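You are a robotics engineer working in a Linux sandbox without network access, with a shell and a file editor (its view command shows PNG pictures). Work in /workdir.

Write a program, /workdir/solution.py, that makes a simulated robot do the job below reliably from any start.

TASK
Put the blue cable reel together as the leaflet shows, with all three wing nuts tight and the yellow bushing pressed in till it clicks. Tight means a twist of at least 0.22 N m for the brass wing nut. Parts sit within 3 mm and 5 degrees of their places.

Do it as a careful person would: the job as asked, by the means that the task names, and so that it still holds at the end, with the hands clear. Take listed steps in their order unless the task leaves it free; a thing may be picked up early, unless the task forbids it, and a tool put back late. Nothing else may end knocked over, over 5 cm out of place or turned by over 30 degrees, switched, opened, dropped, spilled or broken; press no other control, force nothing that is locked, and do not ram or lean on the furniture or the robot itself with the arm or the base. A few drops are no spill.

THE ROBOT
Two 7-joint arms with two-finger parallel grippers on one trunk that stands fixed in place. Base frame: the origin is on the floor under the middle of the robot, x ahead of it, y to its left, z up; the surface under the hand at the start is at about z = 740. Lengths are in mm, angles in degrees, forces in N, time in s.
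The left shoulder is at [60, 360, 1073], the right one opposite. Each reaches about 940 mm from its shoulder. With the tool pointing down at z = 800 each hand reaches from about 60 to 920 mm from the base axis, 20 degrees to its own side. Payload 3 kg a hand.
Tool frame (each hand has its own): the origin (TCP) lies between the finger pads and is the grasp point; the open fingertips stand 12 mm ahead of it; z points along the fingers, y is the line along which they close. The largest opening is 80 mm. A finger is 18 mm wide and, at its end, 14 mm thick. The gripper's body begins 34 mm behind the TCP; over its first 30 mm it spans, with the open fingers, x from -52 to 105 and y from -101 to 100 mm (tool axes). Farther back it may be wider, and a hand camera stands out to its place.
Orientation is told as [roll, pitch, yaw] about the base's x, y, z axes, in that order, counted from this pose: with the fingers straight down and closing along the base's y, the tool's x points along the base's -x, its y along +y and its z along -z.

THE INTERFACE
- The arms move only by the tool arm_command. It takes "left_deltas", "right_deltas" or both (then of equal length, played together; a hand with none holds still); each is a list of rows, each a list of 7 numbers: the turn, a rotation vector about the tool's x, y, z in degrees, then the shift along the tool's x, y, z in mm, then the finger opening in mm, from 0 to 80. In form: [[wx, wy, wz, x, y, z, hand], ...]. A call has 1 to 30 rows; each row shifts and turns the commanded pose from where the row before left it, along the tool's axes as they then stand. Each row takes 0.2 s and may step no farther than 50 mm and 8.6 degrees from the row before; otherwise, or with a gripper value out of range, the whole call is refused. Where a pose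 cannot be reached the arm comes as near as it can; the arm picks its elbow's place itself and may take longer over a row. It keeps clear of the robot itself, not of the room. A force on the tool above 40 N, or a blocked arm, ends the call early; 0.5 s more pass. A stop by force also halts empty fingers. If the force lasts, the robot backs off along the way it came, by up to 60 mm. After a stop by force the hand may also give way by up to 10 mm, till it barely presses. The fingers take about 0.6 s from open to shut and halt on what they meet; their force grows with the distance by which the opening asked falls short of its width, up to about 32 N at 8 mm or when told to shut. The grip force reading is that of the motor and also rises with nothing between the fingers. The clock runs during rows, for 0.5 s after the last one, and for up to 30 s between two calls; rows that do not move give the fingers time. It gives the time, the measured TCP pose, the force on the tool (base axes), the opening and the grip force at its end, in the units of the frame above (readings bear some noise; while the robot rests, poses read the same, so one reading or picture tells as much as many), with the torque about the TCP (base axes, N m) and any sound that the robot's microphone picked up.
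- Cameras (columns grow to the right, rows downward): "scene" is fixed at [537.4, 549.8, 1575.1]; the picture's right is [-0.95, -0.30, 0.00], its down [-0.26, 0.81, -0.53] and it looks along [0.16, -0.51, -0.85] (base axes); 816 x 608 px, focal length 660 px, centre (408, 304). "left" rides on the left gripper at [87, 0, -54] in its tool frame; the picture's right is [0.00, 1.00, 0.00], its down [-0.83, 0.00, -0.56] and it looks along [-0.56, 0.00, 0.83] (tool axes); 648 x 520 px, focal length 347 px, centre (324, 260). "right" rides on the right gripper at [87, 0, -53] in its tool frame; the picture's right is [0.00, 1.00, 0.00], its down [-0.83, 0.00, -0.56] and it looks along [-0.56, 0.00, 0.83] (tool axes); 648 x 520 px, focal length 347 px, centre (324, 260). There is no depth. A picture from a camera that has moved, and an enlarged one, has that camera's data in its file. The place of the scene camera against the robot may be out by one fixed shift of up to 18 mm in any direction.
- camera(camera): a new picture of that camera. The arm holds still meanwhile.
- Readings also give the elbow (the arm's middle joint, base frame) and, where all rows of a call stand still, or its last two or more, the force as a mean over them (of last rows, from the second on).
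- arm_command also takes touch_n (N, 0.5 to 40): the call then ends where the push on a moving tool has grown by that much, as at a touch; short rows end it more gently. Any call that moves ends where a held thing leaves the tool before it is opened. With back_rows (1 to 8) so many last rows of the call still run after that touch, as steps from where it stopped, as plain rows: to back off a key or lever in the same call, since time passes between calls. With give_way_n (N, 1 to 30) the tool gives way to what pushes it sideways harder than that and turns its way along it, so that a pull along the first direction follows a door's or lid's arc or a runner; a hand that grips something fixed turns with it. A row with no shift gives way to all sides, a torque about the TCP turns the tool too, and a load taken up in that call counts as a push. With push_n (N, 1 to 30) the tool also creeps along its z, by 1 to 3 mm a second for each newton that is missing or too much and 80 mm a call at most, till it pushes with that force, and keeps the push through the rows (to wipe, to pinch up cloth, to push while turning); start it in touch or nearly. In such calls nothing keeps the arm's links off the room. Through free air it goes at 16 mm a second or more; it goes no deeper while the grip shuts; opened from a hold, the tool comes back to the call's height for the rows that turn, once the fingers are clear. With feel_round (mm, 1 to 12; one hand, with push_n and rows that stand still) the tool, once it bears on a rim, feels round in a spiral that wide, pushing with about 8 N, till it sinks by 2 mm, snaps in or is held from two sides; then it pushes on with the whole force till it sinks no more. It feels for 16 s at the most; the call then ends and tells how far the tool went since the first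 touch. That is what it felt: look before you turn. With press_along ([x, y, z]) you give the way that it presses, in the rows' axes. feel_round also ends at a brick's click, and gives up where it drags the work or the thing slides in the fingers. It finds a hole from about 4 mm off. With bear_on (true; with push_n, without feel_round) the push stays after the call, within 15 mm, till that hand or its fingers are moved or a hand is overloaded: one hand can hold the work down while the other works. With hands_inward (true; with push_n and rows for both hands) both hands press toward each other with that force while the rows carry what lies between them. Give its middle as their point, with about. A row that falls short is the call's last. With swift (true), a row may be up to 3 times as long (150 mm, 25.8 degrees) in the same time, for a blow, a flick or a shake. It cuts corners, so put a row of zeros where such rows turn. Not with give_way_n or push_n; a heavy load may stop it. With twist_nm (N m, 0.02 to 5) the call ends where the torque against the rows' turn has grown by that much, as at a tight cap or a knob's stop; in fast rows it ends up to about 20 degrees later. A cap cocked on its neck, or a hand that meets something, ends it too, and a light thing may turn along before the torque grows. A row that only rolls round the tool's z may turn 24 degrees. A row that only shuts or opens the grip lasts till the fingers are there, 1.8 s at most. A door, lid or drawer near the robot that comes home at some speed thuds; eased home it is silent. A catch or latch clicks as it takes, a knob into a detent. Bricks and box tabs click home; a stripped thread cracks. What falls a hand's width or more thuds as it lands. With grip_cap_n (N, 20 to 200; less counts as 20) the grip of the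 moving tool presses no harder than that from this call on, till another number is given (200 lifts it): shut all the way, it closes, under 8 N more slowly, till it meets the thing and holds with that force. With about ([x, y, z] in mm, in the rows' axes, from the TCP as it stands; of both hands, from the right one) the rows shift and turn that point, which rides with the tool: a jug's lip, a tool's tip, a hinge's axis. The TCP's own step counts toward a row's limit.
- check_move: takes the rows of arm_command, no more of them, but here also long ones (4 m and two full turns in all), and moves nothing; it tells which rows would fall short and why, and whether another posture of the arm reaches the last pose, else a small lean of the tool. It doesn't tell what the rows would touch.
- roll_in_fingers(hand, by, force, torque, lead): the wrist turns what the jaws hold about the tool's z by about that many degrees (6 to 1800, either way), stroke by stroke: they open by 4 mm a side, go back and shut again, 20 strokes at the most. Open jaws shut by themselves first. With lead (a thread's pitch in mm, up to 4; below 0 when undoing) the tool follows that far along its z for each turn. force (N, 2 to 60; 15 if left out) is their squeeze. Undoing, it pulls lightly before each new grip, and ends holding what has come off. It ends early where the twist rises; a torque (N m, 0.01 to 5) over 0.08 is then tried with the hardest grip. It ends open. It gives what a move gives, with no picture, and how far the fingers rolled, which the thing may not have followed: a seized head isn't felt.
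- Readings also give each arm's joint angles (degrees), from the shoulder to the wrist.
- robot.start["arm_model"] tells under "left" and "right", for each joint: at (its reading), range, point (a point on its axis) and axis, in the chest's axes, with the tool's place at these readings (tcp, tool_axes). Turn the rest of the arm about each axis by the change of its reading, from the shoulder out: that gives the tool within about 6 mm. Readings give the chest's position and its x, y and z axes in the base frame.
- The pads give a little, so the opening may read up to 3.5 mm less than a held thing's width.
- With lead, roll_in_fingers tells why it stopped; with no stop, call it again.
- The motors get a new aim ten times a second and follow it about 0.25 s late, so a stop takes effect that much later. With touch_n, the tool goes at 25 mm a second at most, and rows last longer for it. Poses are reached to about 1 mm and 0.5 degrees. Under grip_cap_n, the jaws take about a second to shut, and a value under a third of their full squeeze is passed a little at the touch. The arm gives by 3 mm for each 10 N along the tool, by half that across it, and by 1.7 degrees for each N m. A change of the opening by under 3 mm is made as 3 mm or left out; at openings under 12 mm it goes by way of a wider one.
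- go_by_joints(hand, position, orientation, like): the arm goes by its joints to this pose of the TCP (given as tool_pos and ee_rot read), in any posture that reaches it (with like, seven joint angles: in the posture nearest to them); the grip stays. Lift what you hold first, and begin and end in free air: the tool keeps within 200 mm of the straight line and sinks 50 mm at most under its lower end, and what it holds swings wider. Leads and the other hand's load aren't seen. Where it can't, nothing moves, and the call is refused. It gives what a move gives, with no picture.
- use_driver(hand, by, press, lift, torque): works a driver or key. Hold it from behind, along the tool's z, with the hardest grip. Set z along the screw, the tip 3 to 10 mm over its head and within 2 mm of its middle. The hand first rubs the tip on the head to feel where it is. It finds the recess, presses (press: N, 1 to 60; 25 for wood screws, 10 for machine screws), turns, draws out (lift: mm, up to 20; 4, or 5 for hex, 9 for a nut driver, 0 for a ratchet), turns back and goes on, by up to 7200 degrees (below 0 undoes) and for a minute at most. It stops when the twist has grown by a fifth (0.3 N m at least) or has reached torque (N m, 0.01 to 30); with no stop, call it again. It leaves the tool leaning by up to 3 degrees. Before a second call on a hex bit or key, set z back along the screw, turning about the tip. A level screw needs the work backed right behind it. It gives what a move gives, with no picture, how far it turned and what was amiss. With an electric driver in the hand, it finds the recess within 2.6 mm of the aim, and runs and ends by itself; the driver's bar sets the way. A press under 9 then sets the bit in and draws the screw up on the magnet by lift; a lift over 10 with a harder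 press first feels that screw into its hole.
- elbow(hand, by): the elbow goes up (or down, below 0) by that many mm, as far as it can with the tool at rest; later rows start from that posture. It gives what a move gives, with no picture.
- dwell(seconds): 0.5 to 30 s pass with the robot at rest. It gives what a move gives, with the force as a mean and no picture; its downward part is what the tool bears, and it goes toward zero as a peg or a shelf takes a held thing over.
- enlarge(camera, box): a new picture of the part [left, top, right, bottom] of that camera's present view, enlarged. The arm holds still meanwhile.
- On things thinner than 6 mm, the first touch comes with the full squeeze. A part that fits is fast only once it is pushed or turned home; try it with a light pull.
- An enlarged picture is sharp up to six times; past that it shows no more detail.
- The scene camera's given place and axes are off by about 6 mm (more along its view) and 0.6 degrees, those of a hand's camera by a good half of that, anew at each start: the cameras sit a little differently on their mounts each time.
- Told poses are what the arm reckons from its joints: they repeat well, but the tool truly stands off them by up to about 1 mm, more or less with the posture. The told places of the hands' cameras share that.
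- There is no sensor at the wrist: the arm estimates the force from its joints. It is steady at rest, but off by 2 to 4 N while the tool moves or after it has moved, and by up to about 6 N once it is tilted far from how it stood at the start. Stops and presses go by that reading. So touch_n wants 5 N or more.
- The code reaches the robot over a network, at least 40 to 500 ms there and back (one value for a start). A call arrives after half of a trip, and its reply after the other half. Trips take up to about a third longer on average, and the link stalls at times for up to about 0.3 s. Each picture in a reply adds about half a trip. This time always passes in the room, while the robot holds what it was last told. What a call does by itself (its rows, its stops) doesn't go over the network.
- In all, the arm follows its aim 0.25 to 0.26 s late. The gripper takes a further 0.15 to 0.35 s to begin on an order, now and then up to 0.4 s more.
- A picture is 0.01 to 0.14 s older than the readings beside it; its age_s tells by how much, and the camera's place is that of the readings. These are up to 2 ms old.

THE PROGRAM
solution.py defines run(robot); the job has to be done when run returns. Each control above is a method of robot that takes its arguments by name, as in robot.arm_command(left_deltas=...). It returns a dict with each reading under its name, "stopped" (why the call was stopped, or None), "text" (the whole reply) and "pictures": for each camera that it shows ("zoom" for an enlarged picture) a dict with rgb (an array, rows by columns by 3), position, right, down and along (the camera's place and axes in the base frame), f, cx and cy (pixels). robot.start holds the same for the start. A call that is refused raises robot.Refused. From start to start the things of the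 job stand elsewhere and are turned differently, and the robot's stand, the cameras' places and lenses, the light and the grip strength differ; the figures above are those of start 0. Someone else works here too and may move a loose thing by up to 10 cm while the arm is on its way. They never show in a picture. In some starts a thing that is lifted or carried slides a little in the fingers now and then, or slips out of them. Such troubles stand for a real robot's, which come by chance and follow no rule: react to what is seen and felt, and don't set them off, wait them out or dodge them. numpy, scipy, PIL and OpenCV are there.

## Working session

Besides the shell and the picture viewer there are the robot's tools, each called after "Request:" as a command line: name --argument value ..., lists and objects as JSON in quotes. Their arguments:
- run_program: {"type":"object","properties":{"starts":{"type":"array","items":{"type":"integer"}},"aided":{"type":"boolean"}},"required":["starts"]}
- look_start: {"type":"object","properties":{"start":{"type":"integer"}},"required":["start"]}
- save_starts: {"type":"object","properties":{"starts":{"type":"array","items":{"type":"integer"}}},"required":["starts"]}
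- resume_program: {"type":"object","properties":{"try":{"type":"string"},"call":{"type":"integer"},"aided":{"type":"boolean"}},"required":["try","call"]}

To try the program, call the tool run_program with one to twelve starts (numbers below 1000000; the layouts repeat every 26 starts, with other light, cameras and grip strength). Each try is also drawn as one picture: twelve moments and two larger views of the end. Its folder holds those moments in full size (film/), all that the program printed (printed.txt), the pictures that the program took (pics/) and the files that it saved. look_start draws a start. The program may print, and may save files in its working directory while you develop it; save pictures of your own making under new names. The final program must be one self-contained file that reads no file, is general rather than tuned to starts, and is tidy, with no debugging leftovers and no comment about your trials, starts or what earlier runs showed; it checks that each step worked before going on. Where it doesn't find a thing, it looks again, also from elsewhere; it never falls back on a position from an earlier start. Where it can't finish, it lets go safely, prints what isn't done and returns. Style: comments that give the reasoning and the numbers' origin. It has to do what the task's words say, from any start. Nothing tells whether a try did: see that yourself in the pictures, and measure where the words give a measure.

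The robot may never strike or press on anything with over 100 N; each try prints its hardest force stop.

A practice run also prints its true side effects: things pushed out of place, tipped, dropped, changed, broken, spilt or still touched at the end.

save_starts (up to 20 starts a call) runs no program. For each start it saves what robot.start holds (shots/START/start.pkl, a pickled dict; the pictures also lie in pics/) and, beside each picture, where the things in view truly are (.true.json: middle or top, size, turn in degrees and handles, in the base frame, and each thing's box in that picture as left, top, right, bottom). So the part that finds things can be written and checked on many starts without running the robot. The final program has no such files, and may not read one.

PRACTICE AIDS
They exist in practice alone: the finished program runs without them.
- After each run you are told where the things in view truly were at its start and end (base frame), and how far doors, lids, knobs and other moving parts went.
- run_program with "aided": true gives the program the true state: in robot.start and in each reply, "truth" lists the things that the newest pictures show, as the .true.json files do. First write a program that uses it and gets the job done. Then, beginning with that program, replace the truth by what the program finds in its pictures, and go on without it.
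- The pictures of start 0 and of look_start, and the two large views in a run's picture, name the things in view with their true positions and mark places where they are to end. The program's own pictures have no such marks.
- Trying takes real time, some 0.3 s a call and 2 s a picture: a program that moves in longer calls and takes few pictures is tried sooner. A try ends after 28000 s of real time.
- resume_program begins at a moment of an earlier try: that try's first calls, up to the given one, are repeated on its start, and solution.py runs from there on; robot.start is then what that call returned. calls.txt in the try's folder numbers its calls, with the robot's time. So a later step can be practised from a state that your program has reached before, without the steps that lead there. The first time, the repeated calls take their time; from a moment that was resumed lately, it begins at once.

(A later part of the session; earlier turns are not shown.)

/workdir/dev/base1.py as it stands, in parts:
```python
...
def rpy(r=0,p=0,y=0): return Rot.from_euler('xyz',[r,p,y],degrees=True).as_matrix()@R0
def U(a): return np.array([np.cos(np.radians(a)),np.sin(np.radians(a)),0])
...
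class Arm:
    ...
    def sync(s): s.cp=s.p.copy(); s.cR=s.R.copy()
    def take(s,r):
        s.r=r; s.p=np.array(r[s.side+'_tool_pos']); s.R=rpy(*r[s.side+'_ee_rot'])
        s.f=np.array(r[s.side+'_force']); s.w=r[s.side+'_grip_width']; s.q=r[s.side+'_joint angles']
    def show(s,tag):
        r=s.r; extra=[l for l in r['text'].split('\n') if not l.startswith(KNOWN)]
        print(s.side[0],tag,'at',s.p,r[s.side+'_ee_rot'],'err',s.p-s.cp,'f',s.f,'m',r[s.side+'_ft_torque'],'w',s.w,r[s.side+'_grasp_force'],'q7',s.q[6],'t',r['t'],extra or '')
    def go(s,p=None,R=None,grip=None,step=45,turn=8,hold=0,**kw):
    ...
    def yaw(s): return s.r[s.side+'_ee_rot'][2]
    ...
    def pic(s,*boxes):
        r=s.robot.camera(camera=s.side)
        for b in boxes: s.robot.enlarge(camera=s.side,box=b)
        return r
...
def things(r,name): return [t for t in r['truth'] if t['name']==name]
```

View /workdir/runs/011_start0/film.png

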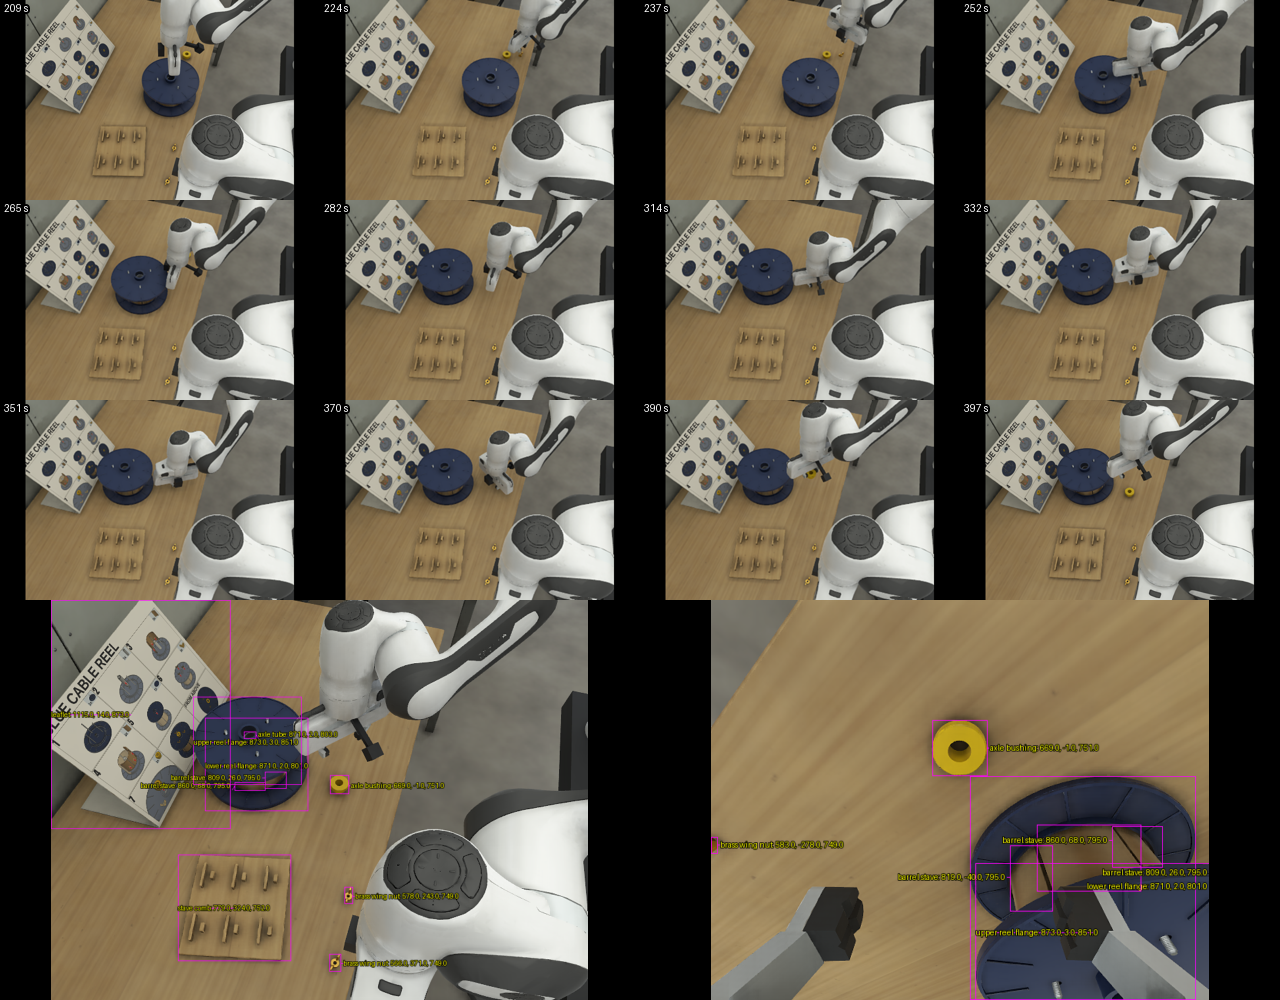

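```bash
cd /workdir; cat dev/base1.py - > solution.py <<'EOF'
def run(robot):
    L=Arm(robot,'left'); A=Arm(robot,'right'); A.grip=60
    A.go(A.cp+[0,0,40]); r=A.pic(); t=things(r,'lower reel flange')[0]; print(t, things(r,'upper reel flange'))
    c=np.array(t['centre']); c[2]=0; a=t['yaw']
    n=np.array([648.,-346,0]); ny=72
    A.go(n+[0,0,950],rpy(0,0,ny),grip=30)
    while True:
        A.go(n+[0,0,790],rpy(0,0,ny),hold=2); r=A.pic()
        near=[t for t in things(r,'brass wing nut') if np.hypot(*(t['centre']-n)[:2])<2]
        if near: break
        A.go(n+[0,0,950]); r=A.pic(); t=min(things(r,'brass wing nut'),key=lambda t:t['centre'][1]); print(t); n=np.array(t['centre']); n[2]=0; ny=t['yaw']+180
    A.go(n+[0,0,755.5],step=10,hold=2); A.go(grip=0)
    if A.w<10: return
    A.go(n+[0,0,900],hold=2)
    rod=c+54*U(a)
    A.go(rod+[0,0,900],rpy(0,0,120)); A.go(rod+[0,0,882],hold=2)
    A.go(rod+[0,0,860],step=2,touch_n=5)
    if A.p[2]<866: return
    for k in range(14):
        for i in range(3):
            r=robot.arm_command(right_deltas=[[0,0,10,0,0,0,0]]*6,push_n=3,twist_nm=0.2); A.take(r); A.show('turn')
            if r['stopped']: break
        A.sync(); A.aimR=A.cR
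        if r['stopped']:
            print(r['text'])
            r=robot.camera(camera='right'); print([t for t in things(r,'brass wing nut') if t['centre'][1]<100],things(r,'lower reel flange'))
            r=robot.dwell(seconds=0.5); A.take(r); A.show('dwell')
            for j in range(12):
                r=robot.arm_command(right_deltas=[[0,0,1.5,0,0,0,0]]*2); A.take(r); A.show('more')
                if abs(r['right_ft_torque'][2])>0.65: break
            r=robot.camera(camera='right'); print([t for t in things(r,'brass wing nut') if t['centre'][1]<100],things(r,'lower reel flange'))
            A.sync(); A.aimR=A.cR
            A.go(grip=26,hold=2); A.go(A.cp+[0,0,50]); break
        z=A.p[2]
        A.go(grip=26); A.go(A.cp+[0,0,22]); r=robot.arm_command(right_deltas=[[0,0,-20,0,0,0,26]]*9); A.take(r); A.sync(); A.aimR=A.cR
        A.go(rod+[0,0,z],step=10,hold=1); A.go(grip=0)
        if A.w<10: return
    r=A.pic([254,290,394,430]);print([t for t in things(r,'brass wing nut') if t['centre'][1]<100],things(r,'lower reel flange'))
    t=things(r,'lower reel flange')[0];c=np.array(t['centre']); c[2]=0; a=t['yaw']
    A.go(A.cp+[0,0,40]); b=np.array([652.,-250,0])
    A.go(b+[0,0,920],rpy(0,0,0),grip=70); r=A.pic(); t=things(r,'axle bushing')[0]; print(t); b=np.array(t['centre']); b[2]=0
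    A.go(b+[0,0,800],hold=2); r=A.pic([224,170,424,330]); print(things(r,'axle bushing'))
    A.go(b+[0,0,766],step=10,hold=2); A.go(grip=0); A.pic([204,290,444,480])
    A.go(b+[0,0,920],hold=2); A.pic([204,290,444,480])
    A.go(c+[0,0,920],rpy(0,0,a+60),hold=2); A.pic([204,290,444,480])
    A.go(c+[0,0,898],hold=2); A.pic([204,290,444,480])
    A.go(c+[0,0,865],step=3,touch_n=8); r=A.pic([204,290,444,480]); print(things(r,'axle bushing'))
    A.go(grip=70,hold=2); A.go(A.cp+[0,0,40],hold=2); r=A.pic([204,200,444,390]); print(things(r,'axle bushing'))
    A.go(grip=0); A.go(c+[0,0,870],R=rpy(0,0,a+60),grip=22,hold=3,step=3,touch_n=6)
    for k in range(16):
        r=A.go(A.cp+[0,0,-1.5],hold=1)
        if 'click' in r['text'] or r['stopped']: break
    A.go(A.cp+[0,0,40],hold=2); r=A.pic([204,200,444,390]); print(things(r,'axle bushing'))
EOF
```

```text
(no output)
```

Request:
resume_program --try "runs/007_start0" --call 129 --aided true

```text
start 0: the program ran to its end; ended at 320 s after 91 calls; force stops 1, the hardest at 41 N; side effects: none; picture: runs/012_start0/film.png
truly, at the start (base frame, mm): lower reel flange middle [765.0, 8.0, 801.0], turned -101.0 degrees; barrel stave middle [698.0, 344.0, 795.0], turned -73.0 degrees; barrel stave middle [759.0, 362.0, 795.0], turned -73.0 degrees; barrel stave middle [819.0, 381.0, 795.0], turned -73.0 degrees; barrel stave middle [729.0, 244.0, 795.0], turned -73.0 degrees; barrel stave middle [789.0, 263.0, 795.0], turned -73.0 degrees; barrel stave middle [849.0, 281.0, 795.0], turned -73.0 degrees; axle tube middle [620.0, 215.0, 785.0], turned -95.0 degrees; upper reel flange middle [829.0, -282.0, 755.0], turned -84.0 degrees; axle bushing middle [652.0, -250.0, 751.0],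 turned -75.0 degrees; brass wing nut middle [578.0, 243.0, 749.0], turned -91.0 degrees; brass wing nut middle [566.0, 371.0, 749.0], turned -105.0 degrees; brass wing nut middle [648.0, -346.0, 749.0], turned -108.0 degrees; stave comb middle [775.0, 313.0, 752.0], turned -73.0 degrees
truly, at the end (base frame, mm): lower reel flange middle [669.0, -2.0, 801.0], turned -100.0 degrees; barrel stave middle [712.0, 51.0, 795.0], turned -39.0 degrees; barrel stave middle [647.0, 62.0, 795.0], turned 20.0 degrees; axle tube middle [669.0, -2.0, 802.0], turned -75.0 degrees; upper reel flange middle [670.0, -2.0, 851.0], turned -100.0 degrees; axle bushing middle [670.0, -2.0, 866.0], turned -106.0 degrees; brass wing nut middle [578.0, 243.0, 749.0], turned -91.0 degrees; brass wing nut middle [566.0, 371.0, 749.0], turned -105.0 degrees; brass wing nut middle [660.0, -55.0, 865.0], turned -11.0 degrees; stave comb middle [775.0, 313.0, 752.0], turned -73.0 degrees; leaflet middle [1115.0, 14.0, 873.0], turned -87.0 degrees
] f [-0.1 -0.4  6.4] m [-0.12, 0.12, 0.16] w 22.0 0.0 q7 68.6 t 302.2 
r go at [669.2  -2.  891.6] [0.2, 0.0, -40.3] err [0.3 0.3 4.4] f [-0.8 -0.8  8.1] m [-0.15, 0.11, 0.14] w 22.0 0.6 q7 68.6 t 303.4 
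r go at [669.3  -1.9 891.5] [0.2, 0.0, -40.3] err [0.4 0.4 5.8] f [-2.1 -1.5 11.5] m [-0.16, 0.15, 0.16] w 22.0 0.6 q7 68.6 t 304.5 
r go at [669.2  -1.9 891.4] [0.4, -0.1, -40.3] err [0.3 0.4 7.2] f [-0.6 -1.  12.6] m [-0.16, 0.12, 0.16] w 22.0 0.1 q7 68.6 t 305.6 
r go at [668.9  -1.7 890.6] [0.2, 0.0, -40.3] err [0.  0.6 7.9] f [-1.6 -1.2 14.7] m [-0.31, 0.2, 0.14] w 22.4 1.4 q7 68.7 t 306.8 ['heard: snap']
r go at [669.   -1.5 890.6] [0.1, 0.0, -40.4] err [0.1 0.8 9.4] f [-3.7 -1.9 16.6] m [-0.32, 0.19, 0.11] w 22.4 1.4 q7 68.7 t 307.9 
r go at [669.1  -1.5 890.6] [0.2, 0.0, -40.4] err [ 0.2  0.8 10.9] f [-2.4 -0.1 19.2] m [-0.34, 0.26, 0.13] w 22.4 1.8 q7 68.7 t 309.1 
r go at [669.2  -1.4 890.6] [0.2, 0.0, -40.4] err [ 0.3  0.9 12.4] f [-3.1 -0.4 20.9] m [-0.36, 0.26, 0.12] w 22.4 2.0 q7 68.7 t 310.2 
r go at [669.3  -1.3 890.6] [0.2, 0.0, -40.4] err [ 0.4  1.  13.9] f [-4.2 -1.  24.4] m [-0.37, 0.31, 0.12] w 22.4 1.9 q7 68.7 t 311.4 
r go at [669.4  -1.2 890.6] [0.2, 0.0, -40.3] err [ 0.5  1.1 15.4] f [-4.6 -1.4 26. ] m [-0.34, 0.32, 0.11] w 22.4 1.6 q7 68.7 t 312.5 
r go at [669.5  -1.3 890.7] [0.2, 0.0, -40.3] err [ 0.6  1.  17. ] f [-5.9 -2.1 29.7] m [-0.4, 0.36, 0.15] w 22.4 2.1 q7 68.7 t 313.6 
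r go at [669.6  -1.2 890.7] [0.2, -0.1, -40.3] err [ 0.7  1.1 18.5] f [-6.9 -2.7 31.9] m [-0.45, 0.41, 0.18] w 22.4 2.1 q7 68.7 t 314.8 
r go at [669.8  -1.  890.6] [0.2, -0.1, -40.3] err [ 0.9  1.3 19.9] f [-7.3 -3.  34.7] m [-0.5, 0.44, 0.15] w 22.4 1.3 q7 68.7 t 315.9 
r go at [669.9  -0.9 890.6] [0.2, -0.1, -40.3] err [ 1.   1.4 21.4] f [-8.1 -3.5 36.2] m [-0.46, 0.45, 0.17] w 22.4 2.3 q7 68.6 t 317.1 
r go at [670.9  -0.7 890.5] [0.0, 0.1, -40.3] err [ 2.   1.6 22.8] f [-1.4  1.6  4.1] m [-0.15, -0.25, 0.06] w 22.0 0.0 q7 68.7 t 318.3 ['stops so far: 1, the hardest at 41 N', 'stopped in row 2 (right hand): the force on the tool passed its limit at 41 N (the readings are from after the stop); the commanded pose is now the measured one']
r go at [671.1  -0.5 929.5] [0.2, 0.1, -40.3] err [ 0.2  0.2 -1. ] f [ 1.4  1.  -0.5] m [-0.12, 0.05, 0.11] w 22.0 0.1 q7 68.8 t 319.6 ['stops so far: 1, the hardest at 41 N']
[{'name': 'axle bushing', 'centre': [670.0, -2.0, 866.0], 'size': [42.0, 42.0, 22.0], 'yaw': -106.0, 'tilt': 0, 'foot_top_z': [855.0, 877.0]}]
```

```bash
cd /workdir; cut -c1-330 runs/012_start0/printed.txt | head -130; ls runs/012_start0/pics | grep png
```

```text
r go at [ 667.5   -1.1 1001. ] [0.0, -0.1, 19.8] err [-0.4  0.3  0.2] f [0.  0.5 1.1] m [0.01, -0.1, 0.1] w 59.8 0.0 q7 14.6 t 210.8 
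{'name': 'lower reel flange', 'centre': [669.0, -1.0, 801.0], 'size': [240.0, 240.0, 122.0], 'yaw': -100.0, 'tilt': 0, 'foot_top_z': [740.0, 862.0]} [{'name': 'upper reel flange', 'centre': [669.0, -1.0, 851.0], 'size': [240.0, 240.0, 31.0], 'yaw': -98.0, 'tilt': 0, 'foot_top_z': [836.0, 867.0]}]
r go at [ 648.7 -345.5  949.9] [-0.2, -0.3, 72.4] err [ 0.7  0.5 -0.1] f [2.  1.4 0.4] m [-0.09, 0.15, 0.09] w 29.7 0.0 q7 -68.6 t 213.5 
r go at [ 648.4 -347.1  789.5] [-0.2, 0.3, 72.1] err [ 0.4 -1.1 -0.5] f [-0.1  0.1  0. ] m [-0.04, -0.22, 0.08] w 29.7 0.0 q7 -64.5 t 215.4 
r go at [ 647.7 -345.7  950.7] [0.0, -0.1, 72.1] err [-0.3  0.3  0.7] f [ 1.1  1.  -0.1] m [-0.17, 0.12, -0.03] w 29.7 0.1 q7 -68.1 t 217.5 
{'name': 'brass wing nut', 'centre': [585.0, -278.0, 749.0], 'size': [34.0, 15.0, 19.0], 'yaw': -113.0, 'tilt': 0, 'foot_top_z': [740.0, 759.0]}
r go at [ 585.2 -278.   789.5] [-0.1, 0.3, 67.0] err [ 0.2  0.  -0.5] f [1.3 1.1 0.7] m [-0.25, 0.07, 0.1] w 29.7 0.0 q7 -50.5 t 220.0 
r go at [ 585.8 -277.9  755.3] [-0.1, 0.3, 67.0] err [ 0.8  0.1 -0.2] f [1.1 2.6 0.8] m [-0.33, 0.15, 0.13] w 29.7 0.2 q7 -49.4 t 222.3 
r go at [ 585.8 -278.1  755.4] [0.2, -0.1, 67.0] err [ 0.5 -0.1 -0. ] f [-0.1  2.1  0.7] m [-0.3, 0.04, 0.12] w 13.6 32.0 q7 -50.1 t 223.8 
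r go at [ 584.7 -278.1  899.9] [0.2, 0.0, 67.0] err [-0.3 -0.1 -0.1] f [ 0.   0.  -0.6] m [0.05, 0.02, 0.06] w 13.6 31.6 q7 -55.0 t 225.7 
r go at [659.8 -54.  900.4] [0.1, 0.1, 119.8] err [0.2 0.2 0.4] f [-1.  -0.1 -0.1] m [0.01, -0.18, 0.16] w 13.6 31.9 q7 -82.5 t 227.9 
r go at [659.7 -54.5 881.9] [0.1, 0.1, 120.1] err [ 0.1 -0.3 -0.1] f [0.3 0.7 1.3] m [-0.02, -0.02, 0.1] w 13.6 32.0 q7 -82.5 t 229.2 
r go at [659.9 -54.6 872.2] [0.1, 0.1, 120.1] err [ 0.3 -0.4 12.2] f [-0.3  1.4  0.2] m [-0.21, -0.13, 0.07] w 13.6 32.2 q7 -82.3 t 231.2 ["stopped in row 6 (right hand): the force on the tool changed by as much as was asked; the commanded pose now lies on the row's line, as far along as the tool got"]
r turn at [659.5 -54.6 872.1] [0.0, -0.2, 60.2] err [-0.4  0.  -0.1] f [-0.9  0.2  4. ] m [0.05, -0.1, 0.2] w 13.6 32.0 q7 -27.7 t 234.4 
r turn at [659.6 -53.9 872. ] [0.1, -0.2, -0.2] err [-0.3  0.7 -0.2] f [-2.3  2.7  2.8] m [-0.12, -0.03, 0.19] w 13.6 32.3 q7 27.5 t 236.3 
r turn at [660.  -53.6 871.7] [0.2, -0.1, -60.4] err [ 0.1  1.  -0.5] f [-0.5  2.8  3.2] m [-0.07, 0.19, 0.12] w 13.6 32.2 q7 82.5 t 238.3 
r go at [660.  -53.7 871.6] [0.2, -0.1, -60.6] err [ 0.  -0.1 -0.1] f [ 1.9 -0.7  0.9] m [0.01, 0.31, 0.14] w 25.9 0.0 q7 82.8 t 240.0 
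r go at [659.7 -54.9 892.8] [0.1, -0.1, -60.1] err [-0.3 -1.3 -0.9] f [1.1 0.7 1.2] m [-0.03, 0.01, 0.1] w 25.9 0.1 q7 82.5 t 241.0 
r go at [659.4 -54.2 870.9] [0.0, 0.1, 120.0] err [-0.2 -0.  -0.8] f [0.7 0.7 1.1] m [-0.13, 0.03, 0.21] w 25.9 0.1 q7 -82.4 t 245.1 
r go at [659.4 -54.2 871. ] [-0.1, 0.1, 119.9] err [-0.1 -0.  -0.4] f [1.  0.8 0.7] m [-0.14, 0.03, 0.22] w 14.0 32.2 q7 -82.4 t 246.5 
r turn at [659.8 -54.3 870.8] [0.1, -0.2, 59.9] err [ 0.3 -0.1 -0.6] f [2.9 2.4 3.1] m [-0.04, -0.09, 0.1] w 14.0 32.1 q7 -27.9 t 248.4 
r turn at [659.5 -54.6 870.7] [0.2, -0.3, 26.2] err [-0.  -0.4 -0.7] f [0.4 0.8 1.8] m [0.0, -0.06, 0.16] w 14.0 32.0 q7 2.8 t 250.7 ['stopped in row 4 (right hand): the torque grew by the amount asked; the commanded pose is now the measured one']
t: 250.7
left_tool_pos: [499.4, 399.7, 1000.0]
left_ee_rot: [0.0, -0.1, 0.2]
left_force: [0.7, -1.0, -0.4]
left_ft_torque: [0.24, 0.07, 0.09]
left_grip_width: 20.6
left_grasp_force: 0.0
left_joint angles: [-0.5, -12.9, -4.7, 144.3, -1.3, 48.4, -4.0]
left_elbow: [70.1, 367.1, 1399.0]
right_tool_pos: [659.5, -54.6, 870.7]
right_ee_rot: [0.2, -0.3, 26.2]
right_force: [0.4, 0.8, 1.8]
right_ft_torque: [0.0, -0.06, 0.16]
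right_grip_width: 14.0
right_grasp_force: 32.0
right_joint angles: [22.8, 35.3, 4.7, 98.6, -3.6, 46.0, 2.8]
right_elbow: [288.1, -257.0, 1282.9]
right joints allow a turn about the tool's z of: [140.0, -240.0]
chest position: [0.0, -0.0, 1072.9]
chest axes: [[1.0, 0.0, 0.0], [0.0, 1.0, 0.0], [0.0, 0.0, 1.0]]
stopped in row 4 (right hand): the torque grew by the amount asked; the commanded pose is now the measured one
[{'name': 'brass wing nut', 'centre': [659.0, -55.0, 865.0], 'size': [34.0, 15.0, 19.0], 'yaw': 24.0, 'tilt': 0, 'foot_top_z': [856.0, 875.0]}] [{'name': 'lower reel flange', 'centre': [669.0, -2.0, 801.0], 'size': [240.0, 240.0, 122.0], 'yaw': -100.0, 'tilt': 0, 'foot_top_z': [740.0, 862.0]}]
r dwell at [659.5 -54.6 870.7] [0.2, -0.3, 26.2] err [0. 0. 0.] f [0.2 0.2 1.2] m [-0.02, -0.07, 0.16] w 14.0 32.4 q7 2.9 t 252.3 
r more at [659.5 -54.6 870.7] [0.1, -0.3, 23.1] err [0. 0. 0.] f [0.4 1.4 1.3] m [-0.14, -0.1, 0.23] w 14.0 31.9 q7 5.7 t 253.4 
r more at [659.5 -54.7 870.7] [0.1, -0.3, 20.6] err [ 0.  -0.1  0. ] f [0.8 0.6 2. ] m [-0.01, -0.01, 0.21] w 14.0 32.4 q7 8.1 t 254.6 
r more at [659.6 -54.7 870.7] [0.2, -0.3, 17.1] err [ 0.1 -0.1  0. ] f [0.2 0.9 1.2] m [-0.03, -0.01, 0.19] w 14.0 32.0 q7 11.2 t 255.7 
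r more at [659.6 -54.7 870.7] [0.1, -0.3, 14.6] err [ 0.1 -0.1  0. ] f [1.6 1.5 0.8] m [-0.13, 0.2, 0.21] w 14.0 32.1 q7 13.6 t 256.9 
r more at [659.6 -54.7 870.7] [0.1, -0.3, 11.1] err [ 0.1 -0.1  0. ] f [0.2 0.3 0.7] m [-0.03, -0.04, 0.11] w 14.0 31.9 q7 16.7 t 258.0 
r more at [659.6 -54.7 870.7] [0.1, -0.3, 8.3] err [ 0.1 -0.1  0. ] f [ 1.1 -0.3  0.1] m [0.02, 0.04, 0.11] w 14.0 31.8 q7 19.3 t 259.1 
r more at [659.6 -55.  870.5] [0.1, -0.3, 5.3] err [ 0.1 -0.4 -0.2] f [-1.1  1.   0.5] m [0.01, -0.03, 0.11] w 14.0 32.0 q7 22.1 t 260.3 
r more at [659.6 -55.  870.5] [0.1, -0.3, 2.3] err [ 0.1 -0.4 -0.2] f [0.  1.9 0. ] m [-0.15, 0.1, 0.07] w 14.0 32.4 q7 24.8 t 261.4 
r more at [659.6 -55.  870.5] [0.1, -0.3, -0.7] err [ 0.1 -0.4 -0.2] f [0.1 0.  0.9] m [-0.07, 0.11, 0.09] w 14.0 32.1 q7 27.6 t 262.6 
r more at [659.6 -55.  870.4] [0.1, -0.3, -3.5] err [ 0.1 -0.4 -0.3] f [-0.4  1.1  0.3] m [-0.13, 0.07, 0.06] w 14.0 32.1 q7 30.1 t 263.7 
r more at [659.6 -55.1 870.4] [0.1, -0.3, -6.6] err [ 0.1 -0.5 -0.3] f [0.6 1.3 1. ] m [-0.13, 0.16, 0.06] w 14.0 31.7 q7 33.0 t 264.9 
r more at [659.6 -55.1 870.4] [0.1, -0.3, -9.6] err [ 0.1 -0.5 -0.3] f [0.5 1.4 1.3] m [-0.15, 0.15, 0.08] w 14.0 32.1 q7 35.7 t 266.0 
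[{'name': 'brass wing nut', 'centre': [659.0, -55.0, 865.0], 'size': [34.0, 15.0, 19.0], 'yaw': -11.0, 'tilt': 0, 'foot_top_z': [856.0, 875.0]}] [{'name': 'lower reel flange', 'centre': [669.0, -2.0, 801.0], 'size': [240.0, 240.0, 122.0], 'yaw': -100.0, 'tilt': 0, 'foot_top_z': [740.0, 862.0]}]
r go at [659.6 -55.1 870.4] [0.1, -0.3, -9.6] err [0. 0. 0.] f [0.3 1.8 1.1] m [-0.14, 0.16, 0.08] w 26.2 0.0 q7 35.7 t 267.9 
r go at [659.1 -55.1 920.5] [0.1, -0.2, -9.6] err [-0.5  0.   0.1] f [ 1.   0.3 -0.2] m [-0.12, 0.06, 0.14] w 26.2 0.1 q7 35.9 t 269.0 
[{'name': 'brass wing nut', 'centre': [659.0, -55.0, 865.0], 'size': [34.0, 15.0, 19.0], 'yaw': -11.0, 'tilt': 0, 'foot_top_z': [856.0, 875.0]}] [{'name': 'lower reel flange', 'centre': [669.0, -2.0, 801.0], 'size': [240.0, 240.0, 122.0], 'yaw': -100.0, 'tilt': 0, 'foot_top_z': [740.0, 862.0]}]
r go at [659.4 -55.1 960.1] [0.1, -0.3, -9.6] err [-0.   0.  -0.3] f [ 0.6  0.5 -0.6] m [-0.06, 0.12, 0.04] w 26.2 0.0 q7 36.0 t 270.7 
r go at [ 652.1 -250.   920.2] [0.2, -0.1, 0.0] err [0.1 0.  0.2] f [ 0.6  0.7 -1. ] m [0.0, -0.06, 0.01] w 69.6 0.0 q7 8.9 t 272.4 
{'name': 'axle bushing', 'centre': [652.0, -250.0, 751.0], 'size': [42.0, 42.0, 22.0], 'yaw': -75.0, 'tilt': 0, 'foot_top_z': [740.0, 762.0]}
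r go at [ 651.8 -249.4  799.5] [0.1, 0.0, -0.1] err [-0.2  0.6 -0.5] f [-0.3  0.9  0.4] m [-0.16, -0.12, 0.05] w 69.6 0.0 q7 8.3 t 274.6 
[{'name': 'axle bushing', 'centre': [652.0, -250.0, 751.0], 'size': [42.0, 42.0, 22.0], 'yaw': -75.0, 'tilt': 0, 'foot_top_z': [740.0, 762.0]}]
r go at [ 651.6 -249.6  765.5] [0.1, -0.1, -0.1] err [-0.4  0.4 -0.5] f [ 0.9  0.6 -0.1] m [-0.06, -0.03, 0.08] w 69.6 0.0 q7 8.1 t 277.2 
r go at [ 651.6 -249.6  765.5] [0.1, -0.1, -0.1] err [-0.3  0.3 -0.3] f [ 0.9  0.5 -0.1] m [-0.04, -0.02, 0.09] w 39.5 31.7 q7 8.1 t 279.3 
r go at [ 651.6 -249.9  920.2] [-0.2, 0.3, -0.1] err [-0.4  0.1  0.2] f [ 0.5  0.6 -0.1] m [-0.13, -0.06, 0.2] w 38.1 31.7 q7 9.5 t 282.4 
r go at [669.9  -1.7 920. ] [0.0, 0.3, -39.8] err [0.9 0.3 0. ] f [-0.9  0.3  0. ] m [-0.14, -0.05, 0.01] w 38.1 32.6 q7 68.1 t 285.5 
r go at [668.8  -2.3 898.5] [0.0, 0.3, -39.8] err [-0.2 -0.3  0.5] f [1.7 2.5 0.3] m [-0.28, 0.17, 0.13] w 38.1 32.0 q7 68.0 t 287.5 
r go at [669.1  -1.7 882.5] [0.1, 0.1, -39.8] err [ 0.1  0.3 17.5] f [ 1.1 -0.3  1.2] m [0.04, 0.0, 0.16] w 38.1 31.9 q7 68.1 t 290.8 ["stopped in row 9 (right hand): the force on the tool changed by as much as was asked; the commanded pose now lies on the row's line, as far along as the tool got"]
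[{'name': 'axle bushing', 'centre': [670.0, -2.0, 867.0], 'size': [42.0, 42.0, 22.0], 'yaw': -106.0, 'tilt': 1, 'foot_top_z': [856.0, 879.0]}]
r go at [669.1  -1.7 882.5] [0.2, 0.1, -39.8] err [0. 0. 0.] f [ 1.7 -0.2  0.1] m [0.01, 0.02, 0.16] w 70.3 0.1 q7 68.1 t 293.2 
r go at [668.4  -2.3 922.4] [0.2, 0.1, -39.8] err [-0.7 -0.6 -0.1] f [ 1.2  0.1 -0.6] m [-0.03, -0.04, 0.16] w 70.3 0.1 q7 68.3 t 294.6 
[{'name': 'axle bushing', 'centre': [670.0, -2.0, 867.0], 'size': [42.0, 42.0, 22.0], 'yaw': -106.0, 'tilt': 0, 'foot_top_z': [856.0, 878.0]}]
r go at [668.4  -2.3 922.1] [0.2, 0.1, -40.3] err [-0.5 -0.4 -0.4] f [ 0.7  1.5 -0.7] m [-0.17, -0.07, 0.18] w 0.0 23.3 q7 68.7 t 296.7 
r go at [668.9  -2.3 891.7] [0.1, 0.1, -40.3] err [-0.1 -0.3 21.7] f [1.3 0.6 1.5] m [-0.13, 0.06, 0.17] w 22.0 0.0 q7 68.6 t 299.9 ["stopped in row 12 (right hand): the force on the tool changed by as much as was asked; the commanded pose now lies on the row's line, as far along as the tool got"]
r go at [669.   -2.2 891.6] [0.2, 0.0, -40.3] err [0.1 0.1 1.4] f [0.6 0.  4.6] m [-0.12, 0.1, 0.15] w 22.0 0.2 q7 68.6 t 301.1 
r go at [669.1  -2.1 891.6] [0.2, 0.0, -40.3] err [0.2 0.2 2.9] f [-0.1 -0.4  6.4] m [-0.12, 0.12, 0.16] w 22.0 0.0 q7 68.6 t 302.2 
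r go at [669.2  -2.  891.6] [0.2, 0.0, -40.3] err [0.3 0.3 4.4] f [-0.8 -0.8  8.1] m [-0.15, 0.11, 0.14] w 22.0 0.6 q7 68.6 t 303.4 
r go at [669.3  -1.9 891.5] [0.2, 0.0, -40.3] err [0.4 0.4 5.8] f [-2.1 -1.5 11.5] m [-0.16, 0.15, 0.16] w 22.0 0.6 q7 68.6 t 304.5 
r go at [669.2  -1.9 891.4] [0.4, -0.1, -40.3] err [0.3 0.4 7.2] f [-0.6 -1.  12.6] m [-0.16, 0.12, 0.16] w 22.0 0.1 q7 68.6 t 305.6 
r go at [668.9  -1.7 890.6] [0.2, 0.0, -40.3] err [0.  0.6 7.9] f [-1.6 -1.2 14.7] m [-0.31, 0.2, 0.14] w 22.4 1.4 q7 68.7 t 306.8 ['heard: snap']
r go at [669.   -1.5 890.6] [0.1, 0.0, -40.4] err [0.1 0.8 9.4] f [-3.7 -1.9 16.6] m [-0.32, 0.19, 0.11] w 22.4 1.4 q7 68.7 t 307.9 
r go at [669.1  -1.5 890.6] [0.2, 0.0, -40.4] err [ 0.2  0.8 10.9] f [-2.4 -0.1 19.2] m [-0.34, 0.26, 0.13] w 22.4 1.8 q7 68.7 t 309.1 
r go at [669.2  -1.4 890.6] [0.2, 0.0, -40.4] err [ 0.3  0.9 12.4] f [-3.1 -0.4 20.9] m [-0.36, 0.26, 0.12] w 22.4 2.0 q7 68.7 t 310.2 
r go at [669.3  -1.3 890.6] [0.2, 0.0, -40.4] err [ 0.4  1.  13.9] f [-4.2 -1.  24.4] m [-0.37, 0.31, 0.12] w 22.4 1.9 q7 68.7 t 311.4 
r go at [669.4  -1.2 890.6] [0.2, 0.0, -40.3] err [ 0.5  1.1 15.4] f [-4.6 -1.4 26. ] m [-0.34, 0.32, 0.11] w 22.4 1.6 q7 68.7 t 312.5 
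r go at [669.5  -1.3 890.7] [0.2, 0.0, -40.3] err [ 0.6  1.  17. ] f [-5.9 -2.1 29.7] m [-0.4, 0.36, 0.15] w 22.4 2.1 q7 68.7 t 313.6 
r go at [669.6  -1.2 890.7] [0.2, -0.1, -40.3] err [ 0.7  1.1 18.5] f [-6.9 -2.7 31.9] m [-0.45, 0.41, 0.18] w 22.4 2.1 q7 68.7 t 314.8 
r go at [669.8  -1.  890.6] [0.2, -0.1, -40.3] err [ 0.9  1.3 19.9] f [-7.3 -3.  34.7] m [-0.5, 0.44, 0.15] w 22.4 1.3 q7 68.7 t 315.9 
r go at [669.9  -0.9 890.6] [0.2, -0.1, -40.3] err [ 1.   1.4 21.4] f [-8.1 -3.5 36.2] m [-0.46, 0.45, 0.17] w 22.4 2.3 q7 68.6 t 317.1 
r go at [670.9  -0.7 890.5] [0.0, 0.1, -40.3] err [ 2.   1.6 22.8] f [-1.4  1.6  4.1] m [-0.15, -0.25, 0.06] w 22.0 0.0 q7 68.7 t 318.3 ['stops so far: 1, the hardest at 41 N', 'stopped in row 2 (right hand): the force on the tool passed its limit at 41 N (the readings are from after the stop); the commanded pose is now the meas
r go at [671.1  -0.5 929.5] [0.2, 0.1, -40.3] err [ 0.2  0.2 -1. ] f [ 1.4  1.  -0.5] m [-0.12, 0.05, 0.11] w 22.0 0.1 q7 68.8 t 319.6 ['stops so far: 1, the hardest at 41 N']
[{'name': 'axle bushing', 'centre': [670.0, -2.0, 866.0], 'size': [42.0, 42.0, 22.0], 'yaw': -106.0, 'tilt': 0, 'foot_top_z': [855.0, 877.0]}]
159_right.png
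161_right.png
164_right.png
166_right.png
168_right.png
188_right.png
203_right.png
206_right.png
207_zoom.png
210_right.png
212_right.png
213_zoom.png
217_right.png
218_zoom.png
220_right.png
221_zoom.png
223_right.png
224_zoom.png
226_right.png
227_zoom.png
229_right.png
230_zoom.png
234_right.png
235_zoom.png
256_right.png
257_zoom.png
```

```bash
cd /workdir; cat dev/base1.py - > solution.py <<'EOF'
def run(robot):
    L=Arm(robot,'left'); A=Arm(robot,'right'); A.grip=60
    A.go(A.cp+[0,0,40]); r=A.pic(); t=things(r,'lower reel flange')[0]; print(t, things(r,'upper reel flange'))
    c=np.array(t['centre']); c[2]=0; a=t['yaw']
    n=np.array([648.,-346,0]); ny=72
    A.go(n+[0,0,950],rpy(0,0,ny),grip=30)
    while True:
        A.go(n+[0,0,790],rpy(0,0,ny),hold=2); r=A.pic()
        near=[t for t in things(r,'brass wing nut') if np.hypot(*(t['centre']-n)[:2])<2]
        if near: break
        A.go(n+[0,0,950]); r=A.pic(); t=min(things(r,'brass wing nut'),key=lambda t:t['centre'][1]); print(t); n=np.array(t['centre']); n[2]=0; ny=t['yaw']+180
    A.go(n+[0,0,755.5],step=10,hold=2); A.go(grip=0)
    if A.w<10: return
    A.go(n+[0,0,900],hold=2)
    rod=c+54*U(a)
    A.go(rod+[0,0,900],rpy(0,0,120)); A.go(rod+[0,0,882],hold=2)
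    A.go(rod+[0,0,860],step=2,touch_n=5)
    if A.p[2]<866: return
    def tr():
        r=robot.camera(camera='right'); print([(t['centre'],t['yaw']) for t in things(r,'brass wing nut') if t['centre'][1]<100],[(t['centre'],t['yaw']) for t in things(r,'lower reel flange')+things(r,'upper reel flange')])
    for k in range(14):
        done=False
        while A.yaw()>-58:
            left=A.yaw()+60; n=int(np.ceil(left/10))
            r=robot.arm_command(right_deltas=[[0,0,left/n,0,0,0,0]]*n,push_n=3,twist_nm=0.3); A.take(r); A.show('turn')
            if r['stopped'] and A.p[2]<868.5: done=True; break
        A.sync(); A.aimR=A.cR
        if k>5: tr()
        if done:
            r=robot.dwell(seconds=0.5); A.take(r); A.show('dwell')
            for j in range(25):
                r=robot.arm_command(right_deltas=[[0,0,1.,0,0,0,0]]*2); A.take(r); A.show('more')
                if j%4==3: tr()
                if abs(r['right_ft_torque'][2])>1.0: break
            tr()
            A.sync(); A.aimR=A.cR
            A.go(grip=26,hold=2); A.go(A.cp+[0,0,50]); break
        z=A.p[2]
        A.go(grip=26); A.go(A.cp+[0,0,22]); r=robot.arm_command(right_deltas=[[0,0,-20,0,0,0,26]]*9); A.take(r); A.sync(); A.aimR=A.cR
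        A.go(rod+[0,0,z],step=10,hold=1); A.go(grip=0)
        if A.w<10: return
    tr()
EOF
```

```text
(no output)
```

Request:
resume_program --try "runs/007_start0" --call 129 --aided true

```text
start 0: the program ran to its end; ended at 429 s after 132 calls; force stops 0; side effects: none; picture: runs/013_start0/film.png
truly, at the start (base frame, mm): lower reel flange middle [765.0, 8.0, 801.0], turned -101.0 degrees; barrel stave middle [698.0, 344.0, 795.0], turned -73.0 degrees; barrel stave middle [759.0, 362.0, 795.0], turned -73.0 degrees; barrel stave middle [819.0, 381.0, 795.0], turned -73.0 degrees; barrel stave middle [729.0, 244.0, 795.0], turned -73.0 degrees; barrel stave middle [789.0, 263.0, 795.0], turned -73.0 degrees; barrel stave middle [849.0, 281.0, 795.0], turned -73.0 degrees; axle tube middle [620.0, 215.0, 785.0], turned -95.0 degrees; upper reel flange middle [829.0, -282.0, 755.0], turned -84.0 degrees; axle bushing middle [652.0, -250.0, 751.0], turned -75.0 degrees; brass wing nut middle [578.0, 243.0, 749.0], turned -91.0 degrees; brass wing nut middle [566.0, 371.0, 749.0], turned -105.0 degrees; brass wing nut middle [648.0, -346.0, 749.0], turned -108.0 degrees; stave comb middle [775.0, 313.0, 752.0], turned -73.0 degrees
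truly, at the end (base frame, mm): lower reel flange middle [670.0, -1.0, 801.0], turned -100.0 degrees; barrel stave middle [713.0, 51.0, 796.0], turned -40.0 degrees; barrel stave middle [648.0, 63.0, 795.0], turned 19.0 degrees; axle tube middle [670.0, -1.0, 802.0], turned -76.0 degrees; upper reel flange middle [670.0, -1.0, 851.0], turned -99.0 degrees; axle bushing middle [652.0, -250.0, 751.0], turned -75.0 degrees; brass wing nut middle [578.0, 243.0, 749.0], turned -91.0 degrees; brass wing nut middle [566.0, 371.0, 749.0], turned -105.0 degrees; brass wing nut middle [660.0, -54.0, 860.0], turned -144.0 degrees; stave comb middle [775.0, 313.0, 752.0], turned -73.0 degrees
rr [-0.3 -0.2 -0.3] f [1.1 0.3 1.9] m [0.12, -0.08, 0.3] w 13.3 32.4 q7 -21.2 t 410.3 
r more at [659.4 -54.3 867.4] [0.0, -0.2, 49.3] err [-0.2  0.  -0.3] f [-0.1 -0.4  0.9] m [0.12, -0.04, 0.3] w 13.6 32.5 q7 -19.1 t 411.4 
r more at [659.4 -54.3 867.4] [0.0, -0.2, 47.5] err [-0.2  0.  -0.3] f [-0.5  0.9 -0.5] m [-0.05, -0.15, 0.3] w 13.6 32.0 q7 -17.5 t 412.6 
r more at [659.4 -54.3 867.4] [0.0, -0.2, 45.6] err [-0.2  0.  -0.3] f [1.4 0.4 0.5] m [-0.05, 0.02, 0.3] w 13.6 32.2 q7 -15.7 t 413.7 
[([660.0, -54.0, 860.0], -143.0)] [([670.0, -1.0, 801.0], -100.0), ([670.0, -1.0, 851.0], -99.0)]
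r more at [659.3 -54.3 867.4] [0.0, -0.2, 43.6] err [-0.3  0.  -0.3] f [0.7 0.5 0.4] m [-0.04, -0.08, 0.29] w 13.6 31.6 q7 -13.9 t 415.2 
r more at [659.3 -54.3 867.4] [0.0, -0.2, 41.4] err [-0.3  0.  -0.3] f [2.  0.6 1.1] m [-0.04, 0.0, 0.24] w 13.6 32.2 q7 -11.9 t 416.3 
r more at [659.2 -54.3 867.4] [0.0, -0.2, 39.5] err [-0.4  0.  -0.3] f [0.2 1.  0.8] m [-0.1, -0.07, 0.19] w 13.6 31.6 q7 -10.2 t 417.5 
r more at [659.4 -54.2 867.4] [0.0, -0.1, 37.6] err [-0.2  0.1 -0.3] f [-0.1  1.3  1.1] m [-0.02, -0.1, 0.16] w 13.6 32.2 q7 -8.4 t 418.6 
[([660.0, -54.0, 860.0], -144.0)] [([670.0, -1.0, 801.0], -100.0), ([670.0, -1.0, 851.0], -99.0)]
r more at [659.4 -54.2 867.4] [0.0, -0.1, 35.4] err [-0.2  0.1 -0.3] f [0.6 0.2 0.3] m [-0.07, -0.07, 0.11] w 13.6 32.1 q7 -6.4 t 420.1 
r more at [659.3 -54.1 867.4] [0.0, -0.1, 33.4] err [-0.3  0.2 -0.3] f [ 0.9 -0.5  0.3] m [-0.03, -0.05, 0.13] w 13.6 31.9 q7 -4.5 t 421.3 
r more at [659.3 -54.2 867.4] [0.1, -0.1, 31.5] err [-0.3  0.1 -0.3] f [-0.6  2.8  0.4] m [-0.14, -0.19, 0.08] w 13.6 32.4 q7 -2.8 t 422.4 
r more at [659.6 -54.2 867.4] [0.1, -0.1, 29.1] err [ 0.   0.1 -0.3] f [0.2 1.4 0.1] m [-0.17, -0.07, 0.09] w 13.6 32.0 q7 -0.7 t 423.6 
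[([660.0, -54.0, 860.0], -144.0)] [([670.0, -1.0, 801.0], -100.0), ([670.0, -1.0, 851.0], -99.0)]
r more at [659.5 -54.2 867.4] [0.2, -0.1, 27.3] err [-0.1  0.1 -0.3] f [0.4 2.  0. ] m [-0.24, -0.05, 0.14] w 13.6 32.0 q7 0.9 t 425.1 
[([660.0, -54.0, 860.0], -144.0)] [([670.0, -1.0, 801.0], -100.0), ([670.0, -1.0, 851.0], -99.0)]
r go at [659.5 -54.2 867.3] [0.2, -0.4, 27.2] err [ 0.   0.  -0.1] f [0.  2.6 0. ] m [-0.35, -0.15, 0.13] w 25.5 0.0 q7 1.0 t 427.1 
r go at [659.6 -54.7 917.3] [0.2, -0.3, 27.2] err [ 0.1 -0.5 -0.1] f [-0.1 -0.5 -1.5] m [0.15, -0.07, 0.15] w 25.5 0.0 q7 0.8 t 428.3 
[([660.0, -54.0, 860.0], -144.0)] [([670.0, -1.0, 801.0], -100.0), ([670.0, -1.0, 851.0], -99.0)]
```

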